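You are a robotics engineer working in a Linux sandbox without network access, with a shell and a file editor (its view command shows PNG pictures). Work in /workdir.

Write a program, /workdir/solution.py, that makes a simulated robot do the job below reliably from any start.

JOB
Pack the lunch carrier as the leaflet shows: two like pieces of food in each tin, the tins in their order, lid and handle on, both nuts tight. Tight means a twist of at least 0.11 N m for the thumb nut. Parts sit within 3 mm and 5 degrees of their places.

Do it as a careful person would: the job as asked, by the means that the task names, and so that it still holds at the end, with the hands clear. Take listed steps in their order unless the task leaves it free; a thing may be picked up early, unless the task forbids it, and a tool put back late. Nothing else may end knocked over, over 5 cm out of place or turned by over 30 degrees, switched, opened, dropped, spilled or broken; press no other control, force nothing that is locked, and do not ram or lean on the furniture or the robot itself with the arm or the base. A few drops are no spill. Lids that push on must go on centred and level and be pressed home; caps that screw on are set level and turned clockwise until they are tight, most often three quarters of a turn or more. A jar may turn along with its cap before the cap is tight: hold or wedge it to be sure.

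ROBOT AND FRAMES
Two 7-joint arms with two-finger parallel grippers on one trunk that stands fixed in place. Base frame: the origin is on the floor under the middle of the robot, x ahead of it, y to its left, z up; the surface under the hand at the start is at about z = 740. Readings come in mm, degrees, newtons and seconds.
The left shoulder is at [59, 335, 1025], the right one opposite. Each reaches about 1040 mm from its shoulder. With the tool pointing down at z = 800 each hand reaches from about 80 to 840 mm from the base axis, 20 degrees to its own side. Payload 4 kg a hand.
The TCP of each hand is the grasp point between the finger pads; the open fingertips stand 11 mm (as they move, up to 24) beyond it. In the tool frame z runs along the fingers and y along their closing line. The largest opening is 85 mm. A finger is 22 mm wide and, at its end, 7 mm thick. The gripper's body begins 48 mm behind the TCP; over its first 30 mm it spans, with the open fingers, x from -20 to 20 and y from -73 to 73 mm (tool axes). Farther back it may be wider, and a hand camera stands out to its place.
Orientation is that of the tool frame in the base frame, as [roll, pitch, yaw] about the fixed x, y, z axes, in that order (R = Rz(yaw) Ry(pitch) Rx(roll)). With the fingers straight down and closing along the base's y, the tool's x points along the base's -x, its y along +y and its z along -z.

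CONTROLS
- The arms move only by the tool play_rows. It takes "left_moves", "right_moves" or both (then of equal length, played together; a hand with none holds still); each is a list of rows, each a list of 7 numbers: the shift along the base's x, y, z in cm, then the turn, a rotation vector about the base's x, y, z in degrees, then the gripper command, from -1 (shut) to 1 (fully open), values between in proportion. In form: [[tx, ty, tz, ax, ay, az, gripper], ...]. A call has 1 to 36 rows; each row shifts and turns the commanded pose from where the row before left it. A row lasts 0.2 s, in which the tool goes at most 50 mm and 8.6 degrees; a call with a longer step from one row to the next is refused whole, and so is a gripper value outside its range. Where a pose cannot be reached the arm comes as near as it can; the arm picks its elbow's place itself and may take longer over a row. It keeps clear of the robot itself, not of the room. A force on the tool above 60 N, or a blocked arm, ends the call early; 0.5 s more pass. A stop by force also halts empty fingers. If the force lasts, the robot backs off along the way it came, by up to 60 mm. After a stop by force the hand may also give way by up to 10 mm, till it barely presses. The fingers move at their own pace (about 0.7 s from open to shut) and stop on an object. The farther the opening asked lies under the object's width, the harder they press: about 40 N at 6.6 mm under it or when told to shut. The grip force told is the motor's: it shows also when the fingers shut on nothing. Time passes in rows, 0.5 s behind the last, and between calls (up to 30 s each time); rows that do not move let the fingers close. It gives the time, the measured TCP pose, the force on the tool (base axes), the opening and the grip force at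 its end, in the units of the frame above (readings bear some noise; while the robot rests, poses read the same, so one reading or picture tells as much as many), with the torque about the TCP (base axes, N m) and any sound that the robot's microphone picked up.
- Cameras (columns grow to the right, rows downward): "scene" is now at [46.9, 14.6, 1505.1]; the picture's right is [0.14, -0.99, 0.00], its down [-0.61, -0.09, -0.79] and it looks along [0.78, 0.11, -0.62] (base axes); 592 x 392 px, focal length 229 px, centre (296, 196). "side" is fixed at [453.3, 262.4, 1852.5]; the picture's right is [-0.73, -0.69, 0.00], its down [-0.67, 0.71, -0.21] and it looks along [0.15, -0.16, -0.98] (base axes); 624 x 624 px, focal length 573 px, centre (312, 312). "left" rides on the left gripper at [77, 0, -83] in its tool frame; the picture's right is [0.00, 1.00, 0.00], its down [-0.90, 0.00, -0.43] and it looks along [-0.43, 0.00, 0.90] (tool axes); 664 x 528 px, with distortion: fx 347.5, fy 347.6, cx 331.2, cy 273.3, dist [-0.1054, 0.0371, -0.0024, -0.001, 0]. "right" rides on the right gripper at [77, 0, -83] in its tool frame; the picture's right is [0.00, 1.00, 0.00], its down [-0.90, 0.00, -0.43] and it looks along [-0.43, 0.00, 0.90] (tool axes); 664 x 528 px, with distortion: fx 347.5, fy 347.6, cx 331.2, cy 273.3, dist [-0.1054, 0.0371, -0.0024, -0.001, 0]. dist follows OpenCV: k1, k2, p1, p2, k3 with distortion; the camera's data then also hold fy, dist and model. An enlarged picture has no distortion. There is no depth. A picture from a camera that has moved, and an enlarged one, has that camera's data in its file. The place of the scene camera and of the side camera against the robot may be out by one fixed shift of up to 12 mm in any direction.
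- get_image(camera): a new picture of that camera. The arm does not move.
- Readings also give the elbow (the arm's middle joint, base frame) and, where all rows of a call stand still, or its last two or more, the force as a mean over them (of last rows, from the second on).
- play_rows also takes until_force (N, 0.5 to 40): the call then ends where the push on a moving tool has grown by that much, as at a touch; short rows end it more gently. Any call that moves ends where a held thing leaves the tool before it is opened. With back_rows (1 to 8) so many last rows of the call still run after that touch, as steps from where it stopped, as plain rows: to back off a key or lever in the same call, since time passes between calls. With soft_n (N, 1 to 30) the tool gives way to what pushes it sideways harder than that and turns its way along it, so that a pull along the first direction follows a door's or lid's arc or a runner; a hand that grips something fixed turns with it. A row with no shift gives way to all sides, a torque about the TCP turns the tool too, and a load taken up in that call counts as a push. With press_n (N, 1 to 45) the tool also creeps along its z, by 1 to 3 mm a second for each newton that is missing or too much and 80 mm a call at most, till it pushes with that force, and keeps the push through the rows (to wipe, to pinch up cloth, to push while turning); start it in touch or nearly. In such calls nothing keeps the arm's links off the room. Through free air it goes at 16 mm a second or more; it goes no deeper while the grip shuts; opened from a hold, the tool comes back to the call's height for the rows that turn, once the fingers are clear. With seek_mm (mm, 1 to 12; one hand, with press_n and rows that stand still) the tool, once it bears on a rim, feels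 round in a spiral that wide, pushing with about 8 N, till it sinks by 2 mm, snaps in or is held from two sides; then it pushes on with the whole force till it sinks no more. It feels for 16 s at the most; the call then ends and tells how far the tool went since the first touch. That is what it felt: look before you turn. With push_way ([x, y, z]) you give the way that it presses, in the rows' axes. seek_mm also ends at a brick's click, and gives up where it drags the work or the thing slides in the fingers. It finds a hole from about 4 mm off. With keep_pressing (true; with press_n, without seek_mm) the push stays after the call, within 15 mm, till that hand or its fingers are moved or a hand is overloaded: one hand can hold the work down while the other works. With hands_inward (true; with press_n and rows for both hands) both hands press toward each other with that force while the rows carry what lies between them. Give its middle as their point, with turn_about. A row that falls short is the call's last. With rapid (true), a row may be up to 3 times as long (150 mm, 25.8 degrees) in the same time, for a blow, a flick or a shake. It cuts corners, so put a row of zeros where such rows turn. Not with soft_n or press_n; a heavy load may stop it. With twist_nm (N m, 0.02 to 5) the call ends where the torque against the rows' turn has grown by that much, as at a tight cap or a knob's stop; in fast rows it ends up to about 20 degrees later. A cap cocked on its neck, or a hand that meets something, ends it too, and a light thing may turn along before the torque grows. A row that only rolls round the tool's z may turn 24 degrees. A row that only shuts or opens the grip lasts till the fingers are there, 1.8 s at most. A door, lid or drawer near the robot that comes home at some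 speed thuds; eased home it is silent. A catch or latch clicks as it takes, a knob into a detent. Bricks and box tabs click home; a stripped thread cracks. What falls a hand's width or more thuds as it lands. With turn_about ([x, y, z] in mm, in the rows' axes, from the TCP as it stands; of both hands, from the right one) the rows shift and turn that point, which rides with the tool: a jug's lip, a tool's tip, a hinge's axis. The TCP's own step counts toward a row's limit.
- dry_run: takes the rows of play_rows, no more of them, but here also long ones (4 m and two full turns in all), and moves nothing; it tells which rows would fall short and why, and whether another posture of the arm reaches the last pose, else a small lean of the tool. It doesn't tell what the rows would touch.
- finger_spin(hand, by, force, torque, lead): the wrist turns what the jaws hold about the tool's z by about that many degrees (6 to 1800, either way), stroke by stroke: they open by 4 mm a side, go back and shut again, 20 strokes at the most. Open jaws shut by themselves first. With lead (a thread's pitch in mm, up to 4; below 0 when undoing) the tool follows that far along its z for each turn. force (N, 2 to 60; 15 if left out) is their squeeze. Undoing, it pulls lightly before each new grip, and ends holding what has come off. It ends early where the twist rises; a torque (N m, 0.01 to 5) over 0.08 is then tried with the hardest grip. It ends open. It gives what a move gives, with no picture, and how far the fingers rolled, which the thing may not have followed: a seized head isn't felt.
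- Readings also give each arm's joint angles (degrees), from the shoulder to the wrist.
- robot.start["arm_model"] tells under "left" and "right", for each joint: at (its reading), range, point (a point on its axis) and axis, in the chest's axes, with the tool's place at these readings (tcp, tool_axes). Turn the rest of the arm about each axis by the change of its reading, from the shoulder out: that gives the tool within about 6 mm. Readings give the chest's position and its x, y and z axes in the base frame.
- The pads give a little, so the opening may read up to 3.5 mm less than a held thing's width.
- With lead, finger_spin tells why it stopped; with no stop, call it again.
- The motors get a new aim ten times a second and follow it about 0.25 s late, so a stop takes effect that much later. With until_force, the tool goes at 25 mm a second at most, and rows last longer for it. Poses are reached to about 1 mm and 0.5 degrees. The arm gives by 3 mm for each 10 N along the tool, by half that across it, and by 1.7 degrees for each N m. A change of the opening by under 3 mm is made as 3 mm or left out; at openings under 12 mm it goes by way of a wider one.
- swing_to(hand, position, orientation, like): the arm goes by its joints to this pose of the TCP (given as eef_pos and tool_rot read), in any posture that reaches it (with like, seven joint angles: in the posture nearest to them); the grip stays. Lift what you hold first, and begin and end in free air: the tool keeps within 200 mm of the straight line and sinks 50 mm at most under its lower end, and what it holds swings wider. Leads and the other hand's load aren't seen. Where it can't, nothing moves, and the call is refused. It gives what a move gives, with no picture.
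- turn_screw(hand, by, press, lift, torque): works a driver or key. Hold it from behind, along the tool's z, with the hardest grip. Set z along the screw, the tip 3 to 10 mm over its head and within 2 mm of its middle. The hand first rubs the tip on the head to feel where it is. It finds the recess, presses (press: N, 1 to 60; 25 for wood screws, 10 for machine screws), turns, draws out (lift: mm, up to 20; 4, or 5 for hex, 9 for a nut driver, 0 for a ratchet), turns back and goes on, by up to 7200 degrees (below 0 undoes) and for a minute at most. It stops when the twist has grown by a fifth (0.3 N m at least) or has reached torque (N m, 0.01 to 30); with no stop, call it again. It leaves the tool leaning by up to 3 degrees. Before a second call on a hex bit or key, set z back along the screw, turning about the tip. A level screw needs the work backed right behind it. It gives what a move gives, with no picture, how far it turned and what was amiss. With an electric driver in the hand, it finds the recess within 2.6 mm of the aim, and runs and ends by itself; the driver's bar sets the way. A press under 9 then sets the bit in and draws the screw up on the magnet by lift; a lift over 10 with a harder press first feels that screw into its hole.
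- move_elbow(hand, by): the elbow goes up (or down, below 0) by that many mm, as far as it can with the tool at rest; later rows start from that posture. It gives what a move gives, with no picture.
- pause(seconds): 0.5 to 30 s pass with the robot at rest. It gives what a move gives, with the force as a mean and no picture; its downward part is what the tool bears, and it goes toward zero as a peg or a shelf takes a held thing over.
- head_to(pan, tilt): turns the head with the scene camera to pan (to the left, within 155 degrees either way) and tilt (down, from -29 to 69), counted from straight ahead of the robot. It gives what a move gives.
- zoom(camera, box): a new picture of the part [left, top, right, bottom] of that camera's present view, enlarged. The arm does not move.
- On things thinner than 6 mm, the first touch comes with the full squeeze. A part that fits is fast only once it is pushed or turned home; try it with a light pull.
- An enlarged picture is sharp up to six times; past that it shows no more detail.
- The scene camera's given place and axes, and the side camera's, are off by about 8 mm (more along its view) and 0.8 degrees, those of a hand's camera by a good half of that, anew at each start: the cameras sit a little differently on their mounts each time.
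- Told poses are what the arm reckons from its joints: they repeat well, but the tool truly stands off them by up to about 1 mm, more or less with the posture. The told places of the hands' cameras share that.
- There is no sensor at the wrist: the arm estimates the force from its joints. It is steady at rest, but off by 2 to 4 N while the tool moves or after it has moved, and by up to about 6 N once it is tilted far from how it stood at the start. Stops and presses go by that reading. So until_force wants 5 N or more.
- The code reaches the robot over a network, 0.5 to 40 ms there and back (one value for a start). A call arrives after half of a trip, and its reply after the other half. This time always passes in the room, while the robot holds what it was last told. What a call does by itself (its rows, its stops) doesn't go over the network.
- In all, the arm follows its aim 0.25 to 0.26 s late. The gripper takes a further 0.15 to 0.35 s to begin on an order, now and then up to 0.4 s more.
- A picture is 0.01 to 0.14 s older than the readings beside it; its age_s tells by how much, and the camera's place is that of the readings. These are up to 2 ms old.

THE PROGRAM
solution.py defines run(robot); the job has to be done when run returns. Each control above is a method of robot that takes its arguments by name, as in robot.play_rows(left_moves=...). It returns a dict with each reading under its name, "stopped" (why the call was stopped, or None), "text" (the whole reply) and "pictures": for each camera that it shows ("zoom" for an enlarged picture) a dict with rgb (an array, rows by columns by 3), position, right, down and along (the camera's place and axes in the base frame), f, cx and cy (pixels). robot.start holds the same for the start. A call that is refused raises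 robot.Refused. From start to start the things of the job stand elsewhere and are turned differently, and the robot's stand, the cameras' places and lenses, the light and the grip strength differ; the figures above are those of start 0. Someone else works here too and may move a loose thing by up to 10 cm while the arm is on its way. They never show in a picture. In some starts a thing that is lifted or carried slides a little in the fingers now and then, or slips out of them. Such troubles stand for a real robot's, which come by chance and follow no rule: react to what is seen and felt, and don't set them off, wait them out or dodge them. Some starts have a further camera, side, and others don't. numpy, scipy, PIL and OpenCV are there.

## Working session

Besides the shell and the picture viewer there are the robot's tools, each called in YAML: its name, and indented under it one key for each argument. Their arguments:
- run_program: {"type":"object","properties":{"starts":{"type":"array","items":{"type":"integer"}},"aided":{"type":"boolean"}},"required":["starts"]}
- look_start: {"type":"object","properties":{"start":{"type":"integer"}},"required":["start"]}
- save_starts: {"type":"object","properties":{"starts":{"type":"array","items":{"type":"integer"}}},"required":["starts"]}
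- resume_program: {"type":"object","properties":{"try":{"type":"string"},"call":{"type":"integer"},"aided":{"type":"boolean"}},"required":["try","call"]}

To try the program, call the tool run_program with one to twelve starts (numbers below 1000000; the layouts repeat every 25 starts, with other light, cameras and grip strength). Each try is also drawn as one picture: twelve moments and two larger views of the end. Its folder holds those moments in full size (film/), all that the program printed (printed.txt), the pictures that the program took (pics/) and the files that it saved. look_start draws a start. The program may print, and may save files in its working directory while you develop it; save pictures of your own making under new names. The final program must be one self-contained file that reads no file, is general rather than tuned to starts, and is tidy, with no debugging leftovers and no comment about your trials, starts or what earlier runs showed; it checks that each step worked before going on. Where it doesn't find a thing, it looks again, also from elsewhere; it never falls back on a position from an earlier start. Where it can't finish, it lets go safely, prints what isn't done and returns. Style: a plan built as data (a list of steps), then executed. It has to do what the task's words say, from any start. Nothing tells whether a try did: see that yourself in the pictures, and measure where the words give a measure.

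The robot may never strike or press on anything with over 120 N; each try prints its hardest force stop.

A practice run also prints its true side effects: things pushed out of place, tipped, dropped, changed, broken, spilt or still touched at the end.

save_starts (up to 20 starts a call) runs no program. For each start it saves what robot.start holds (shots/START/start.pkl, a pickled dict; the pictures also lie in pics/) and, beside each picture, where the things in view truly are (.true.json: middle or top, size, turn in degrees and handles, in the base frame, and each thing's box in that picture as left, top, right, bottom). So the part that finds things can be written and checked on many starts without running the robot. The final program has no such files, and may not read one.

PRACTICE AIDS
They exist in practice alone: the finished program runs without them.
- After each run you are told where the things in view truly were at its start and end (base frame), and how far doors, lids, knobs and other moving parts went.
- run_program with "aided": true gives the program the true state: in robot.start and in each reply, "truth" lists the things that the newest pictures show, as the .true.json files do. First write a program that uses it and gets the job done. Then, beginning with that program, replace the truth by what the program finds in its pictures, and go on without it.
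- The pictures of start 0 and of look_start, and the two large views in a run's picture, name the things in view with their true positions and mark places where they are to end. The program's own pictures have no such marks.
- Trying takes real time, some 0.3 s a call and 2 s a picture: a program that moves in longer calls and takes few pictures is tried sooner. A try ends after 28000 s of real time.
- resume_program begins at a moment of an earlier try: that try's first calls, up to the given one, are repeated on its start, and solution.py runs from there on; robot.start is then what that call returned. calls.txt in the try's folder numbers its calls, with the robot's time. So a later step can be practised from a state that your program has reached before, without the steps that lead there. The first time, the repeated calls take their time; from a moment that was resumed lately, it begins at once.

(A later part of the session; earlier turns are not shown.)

```bash
cd /workdir && tail -5 solution.py | cut -c1-120
```

```text
        for limit in (0.15, 0.15, 0.2, 0.2, 0.3):
            text = push(limit); d = wrap(rel() - zero)
            out.append(f'{text} nut {-d[0]:.0f} carrier {-d[1]:.0f}')
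        print('nut', side, 'open:', ', '.join(control), '| held:', '; '.join(out))
        arm.set_jaws(33); arm.move(raised(arm.tool, 60))
```

resume_program:
  try: "039_start108"
  call: 1092
  aided: true

```text
start 108: the program ran to its end; ended at 1544 s after 43 calls; force stops 0; side effects: none; picture: runs/042_start108/film.png
truly, at the start (base frame, mm): carrier frame middle [673.0, 164.0, 813.0], turned -89.0 degrees; green tin middle [530.0, 364.0, 760.0], turned -95.0 degrees; stuffed vine leaf middle [533.0, -149.0, 755.0], turned -10.0 degrees; stuffed vine leaf middle [603.0, 0.0, 755.0], turned 30.0 degrees; red tin middle [618.0, 594.0, 760.0], turned -130.0 degrees; kibbeh dome middle [533.0, 1.0, 757.0], turned -90.0 degrees; kibbeh dome middle [603.0, -75.0, 757.0], turned 70.0 degrees; yellow tin middle [730.0, 370.0, 760.0], turned -95.0 degrees; semolina biscuit middle [533.0, -74.0, 755.0], turned -50.0 degrees; semolina biscuit middle [603.0, -150.0, 755.0], turned 110.0 degrees; carrier lid middle [760.0, -43.0, 754.0], turned -81.0 degrees; carrier handle middle [646.0, -315.0, 771.0], turned -22.0 degrees; thumb nut middle [550.0, 203.0, 748.0], turned 38.0 degrees; thumb nut middle [784.0, 157.0, 748.0], turned 97.0 degrees; blue platter middle [568.0, -74.0, 746.0], turned -90.0 degrees
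truly, at the end (base frame, mm): carrier frame middle [548.0, 191.0, 813.0], turned -108.0 degrees; green tin middle [547.0, 191.0, 767.0], turned 72.0 degrees; stuffed vine leaf middle [574.0, 181.0, 762.0], turned 2.0 degrees; stuffed vine leaf middle [520.0, 200.0, 762.0], turned 43.0 degrees; red tin middle [549.0, 191.0, 807.0], turned 72.0 degrees; kibbeh dome middle [521.0, 200.0, 804.0], turned -79.0 degrees; kibbeh dome middle [577.0, 181.0, 804.0], turned 81.0 degrees; yellow tin middle [549.0, 192.0, 847.0], turned 72.0 degrees; semolina biscuit middle [521.0, 201.0, 842.0], turned -39.0 degrees; semolina biscuit middle [576.0, 182.0, 842.0], turned 136.0 degrees; carrier lid middle [549.0, 191.0, 875.0], turned -54.0 degrees; carrier handle middle [549.0, 191.0, 902.0], turned 72.0 degrees; thumb nut middle [571.0, 262.0, 883.0], turned -164.0 degrees; thumb nut middle [525.0, 120.0, 883.0], turned 109.0 degrees; blue platter middle [568.0, -74.0, 746.0], turned -90.0 degrees; carrier leaflet middle [1003.0, 284.0, 873.0], turned -88.0 degrees
nut 1 open: 0.15:free hand 7.8, 0.2:free hand 8.2 | held: 0.15:free hand 7.9 nut -0 carrier -0; 0.15:stop hand 1.8 nut -1 carrier -0; 0.2:stop hand 0.8 nut -0 carrier -0; 0.2:stop hand 0.4 nut -0 carrier -0; 0.3:stop hand 0.4 nut -0 carrier -0
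nut -1 open: 0.15:free hand 7.9, 0.2:free hand 8.2 | held: 0.15:free hand 7.8 nut -0 carrier -0; 0.15:stop hand 4.6 nut -0 carrier -0; 0.2:stop hand 1.1 nut -0 carrier -0; 0.2:stop hand 0.5 nut -0 carrier -0; 0.3:stop hand 0.4 nut -0 carrier -0
```

resume_program:
  try: "039_start107"
  call: 996
  aided: true

```text
start 107: the program ran to its end; ended at 1356 s after 43 calls; force stops 0; side effects: none; picture: runs/043_start107/film.png
truly, at the start (base frame, mm): carrier frame middle [626.0, 124.0, 813.0], turned -178.0 degrees; green tin middle [559.0, 377.0, 760.0], turned 2.0 degrees; stuffed vine leaf middle [502.0, -238.0, 755.0], turned -16.0 degrees; stuffed vine leaf middle [588.0, -96.0, 755.0], turned 24.0 degrees; red tin middle [750.0, 505.0, 760.0], turned -89.0 degrees; kibbeh dome middle [518.0, -89.0, 757.0], turned -96.0 degrees; kibbeh dome middle [580.0, -171.0, 757.0], turned 64.0 degrees; yellow tin middle [735.0, 294.0, 760.0], turned -94.0 degrees; semolina biscuit middle [510.0, -163.0, 755.0], turned -56.0 degrees; semolina biscuit middle [571.0, -245.0, 755.0], turned 104.0 degrees; carrier lid middle [726.0, -34.0, 754.0], turned -171.0 degrees; carrier handle middle [780.0, -308.0, 771.0], turned 50.0 degrees; thumb nut middle [494.0, 49.0, 748.0], turned -84.0 degrees; thumb nut middle [797.0, 135.0, 748.0], turned 59.0 degrees; blue platter middle [545.0, -167.0, 746.0], turned -96.0 degrees
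truly, at the end (base frame, mm): carrier frame middle [604.0, 107.0, 813.0], turned -116.0 degrees; green tin middle [604.0, 106.0, 767.0], turned 65.0 degrees; stuffed vine leaf middle [630.0, 93.0, 762.0], turned 4.0 degrees; stuffed vine leaf middle [579.0, 119.0, 762.0], turned 42.0 degrees; red tin middle [604.0, 107.0, 807.0], turned -116.0 degrees; kibbeh dome middle [577.0, 119.0, 804.0], turned -78.0 degrees; kibbeh dome middle [630.0, 94.0, 804.0], turned 83.0 degrees; yellow tin middle [605.0, 107.0, 847.0], turned -116.0 degrees; semolina biscuit middle [580.0, 119.0, 842.0], turned -37.0 degrees; semolina biscuit middle [631.0, 94.0, 842.0], turned 126.0 degrees; carrier lid middle [605.0, 108.0, 875.0], turned -167.0 degrees; carrier handle middle [604.0, 107.0, 902.0], turned 64.0 degrees; thumb nut middle [571.0, 40.0, 883.0], turned -46.0 degrees; thumb nut middle [637.0, 174.0, 883.0], turned -56.0 degrees; blue platter middle [545.0, -167.0, 746.0], turned -96.0 degrees; carrier leaflet middle [1006.0, 178.0, 873.0], turned -93.0 degrees
nut 1 open: 0.15:free hand 7.9, 0.2:free hand 7.8 | held: 0.15:stop hand 3.2 nut -0 carrier -0; 0.15:free hand 8.0 nut -0 carrier -0; 0.2:stop hand 7.3 nut -0 carrier -0; 0.2:stop hand 1.1 nut 1 carrier -0; 0.3:stop hand 3.7 nut 5 carrier -0
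nut -1 open: 0.15:free hand 8.1, 0.2:free hand 8.2 | held: 0.15:stop hand 0.9 nut -0 carrier -0; 0.15:stop hand 0.3 nut -0 carrier -0; 0.2:stop hand 0.8 nut -0 carrier -0; 0.2:stop hand 0.4 nut -0 carrier -0; 0.3:stop hand 4.7 nut -0 carrier -0
```

resume_program:
  try: "039_start106"
  call: 1024
  aided: true

```text
start 106: the program ran to its end; ended at 1429 s after 43 calls; force stops 0; side effects: none; picture: runs/044_start106/film.png
truly, at the start (base frame, mm): carrier frame middle [717.0, 183.0, 813.0], turned 157.0 degrees; green tin middle [621.0, 417.0, 760.0], turned -77.0 degrees; stuffed vine leaf middle [575.0, -145.0, 755.0], turned -10.0 degrees; stuffed vine leaf middle [645.0, 5.0, 755.0], turned 30.0 degrees; red tin middle [686.0, 677.0, 760.0], turned -135.0 degrees; kibbeh dome middle [575.0, 5.0, 757.0], turned -90.0 degrees; kibbeh dome middle [645.0, -70.0, 757.0], turned 70.0 degrees; yellow tin middle [788.0, 417.0, 760.0], turned -83.0 degrees; semolina biscuit middle [575.0, -70.0, 755.0], turned -50.0 degrees; semolina biscuit middle [645.0, -145.0, 755.0], turned 110.0 degrees; carrier lid middle [816.0, -12.0, 754.0], turned -100.0 degrees; carrier handle middle [860.0, -161.0, 771.0], turned -144.0 degrees; thumb nut middle [536.0, 155.0, 748.0], turned -39.0 degrees; thumb nut middle [566.0, 100.0, 748.0], turned 45.0 degrees; blue platter middle [610.0, -70.0, 746.0], turned -90.0 degrees
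truly, at the end (base frame, mm): carrier frame middle [595.0, 190.0, 813.0], turned 75.0 degrees; green tin middle [594.0, 189.0, 767.0], turned -105.0 degrees; stuffed vine leaf middle [623.0, 182.0, 762.0], turned 6.0 degrees; stuffed vine leaf middle [567.0, 196.0, 762.0], turned 45.0 degrees; red tin middle [595.0, 189.0, 807.0], turned 75.0 degrees; kibbeh dome middle [567.0, 198.0, 804.0], turned -74.0 degrees; kibbeh dome middle [622.0, 182.0, 804.0], turned 92.0 degrees; yellow tin middle [595.0, 190.0, 847.0], turned -105.0 degrees; semolina biscuit middle [567.0, 198.0, 842.0], turned -35.0 degrees; semolina biscuit middle [623.0, 183.0, 842.0], turned 124.0 degrees; carrier lid middle [596.0, 190.0, 875.0], turned -85.0 degrees; carrier handle middle [595.0, 191.0, 902.0], turned -105.0 degrees; thumb nut middle [614.0, 262.0, 883.0], turned -137.0 degrees; thumb nut middle [576.0, 117.0, 883.0], turned 68.0 degrees; blue platter middle [610.0, -70.0, 746.0], turned -90.0 degrees
nut 1 open: 0.15:stop hand 6.8, 0.2:free hand 8.1 | held: 0.15:stop hand 0.3 nut -0 carrier -0; 0.15:stop hand 0.3 nut -0 carrier -0; 0.2:stop hand 0.3 nut -0 carrier -0; 0.2:stop hand 0.3 nut -0 carrier -0; 0.3:free hand 7.2 nut -0 carrier -0
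nut -1 open: 0.15:free hand 7.9, 0.2:free hand 8.1 | held: 0.15:free hand 7.8 nut -0 carrier -0; 0.15:stop hand 2.0 nut 1 carrier -0; 0.2:stop hand 0.4 nut 1 carrier -0; 0.2:stop hand 0.3 nut 1 carrier -0; 0.3:stop hand 0.4 nut 1 carrier -0
```

resume_program:
  try: "039_start104"
  call: 964
  aided: true

```text
start 104: the program ran to its end; ended at 1349 s after 43 calls; force stops 0; side effects: none; picture: runs/045_start104/film.png
truly, at the start (base frame, mm): carrier frame middle [697.0, 290.0, 813.0], turned 109.0 degrees; green tin middle [530.0, 391.0, 760.0], turned 92.0 degrees; stuffed vine leaf middle [510.0, -95.0, 755.0], turned -14.0 degrees; stuffed vine leaf middle [589.0, 50.0, 755.0], turned 26.0 degrees; red tin middle [639.0, 697.0, 760.0], turned -154.0 degrees; kibbeh dome middle [519.0, 55.0, 757.0], turned -94.0 degrees; kibbeh dome middle [584.0, -25.0, 757.0], turned 66.0 degrees; yellow tin middle [712.0, 499.0, 760.0], turned -174.0 degrees; semolina biscuit middle [514.0, -20.0, 755.0], turned -54.0 degrees; semolina biscuit middle [580.0, -99.0, 755.0], turned 106.0 degrees; carrier lid middle [786.0, 40.0, 754.0], turned -98.0 degrees; carrier handle middle [727.0, -173.0, 771.0], turned -135.0 degrees; thumb nut middle [557.0, 179.0, 748.0], turned -47.0 degrees; thumb nut middle [836.0, 186.0, 748.0], turned 142.0 degrees; blue platter middle [549.0, -22.0, 746.0], turned -94.0 degrees
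truly, at the end (base frame, mm): carrier frame middle [540.0, 248.0, 813.0], turned 81.0 degrees; green tin middle [539.0, 247.0, 767.0], turned -99.0 degrees; stuffed vine leaf middle [568.0, 243.0, 762.0], turned 21.0 degrees; stuffed vine leaf middle [512.0, 252.0, 762.0], turned 62.0 degrees; red tin middle [540.0, 248.0, 807.0], turned 81.0 degrees; kibbeh dome middle [511.0, 253.0, 804.0], turned -57.0 degrees; kibbeh dome middle [569.0, 243.0, 804.0], turned 87.0 degrees; yellow tin middle [540.0, 249.0, 847.0], turned 81.0 degrees; semolina biscuit middle [511.0, 253.0, 842.0], turned -18.0 degrees; semolina biscuit middle [569.0, 245.0, 842.0], turned 143.0 degrees; carrier lid middle [539.0, 249.0, 875.0], turned -93.0 degrees; carrier handle middle [540.0, 249.0, 902.0], turned -99.0 degrees; thumb nut middle [552.0, 322.0, 883.0], turned -166.0 degrees; thumb nut middle [528.0, 174.0, 883.0], turned 169.0 degrees; blue platter middle [549.0, -22.0, 746.0], turned -94.0 degrees
nut 1 open: 0.15:free hand 7.8, 0.2:free hand 8.2 | held: 0.15:stop hand 0.7 nut -0 carrier -0; 0.15:stop hand 0.6 nut -0 carrier -0; 0.2:stop hand 6.5 nut -0 carrier -0; 0.2:free hand 7.8 nut -0 carrier -0; 0.3:free hand 7.8 nut -0 carrier -0
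nut -1 open: 0.15:free hand 8.1, 0.2:free hand 7.8 | held: 0.15:stop hand 3.4 nut -0 carrier -0; 0.15:stop hand 0.5 nut -0 carrier -0; 0.2:stop hand 0.4 nut 1 carrier -0; 0.2:stop hand 0.5 nut 1 carrier -0; 0.3:stop hand 0.5 nut 1 carrier -0
```

```bash
cd /workdir && cp dev/solution_039.py solution.py && cmp solution.py runs/039_start109/solution.py && echo restored
```

```text
restored
```

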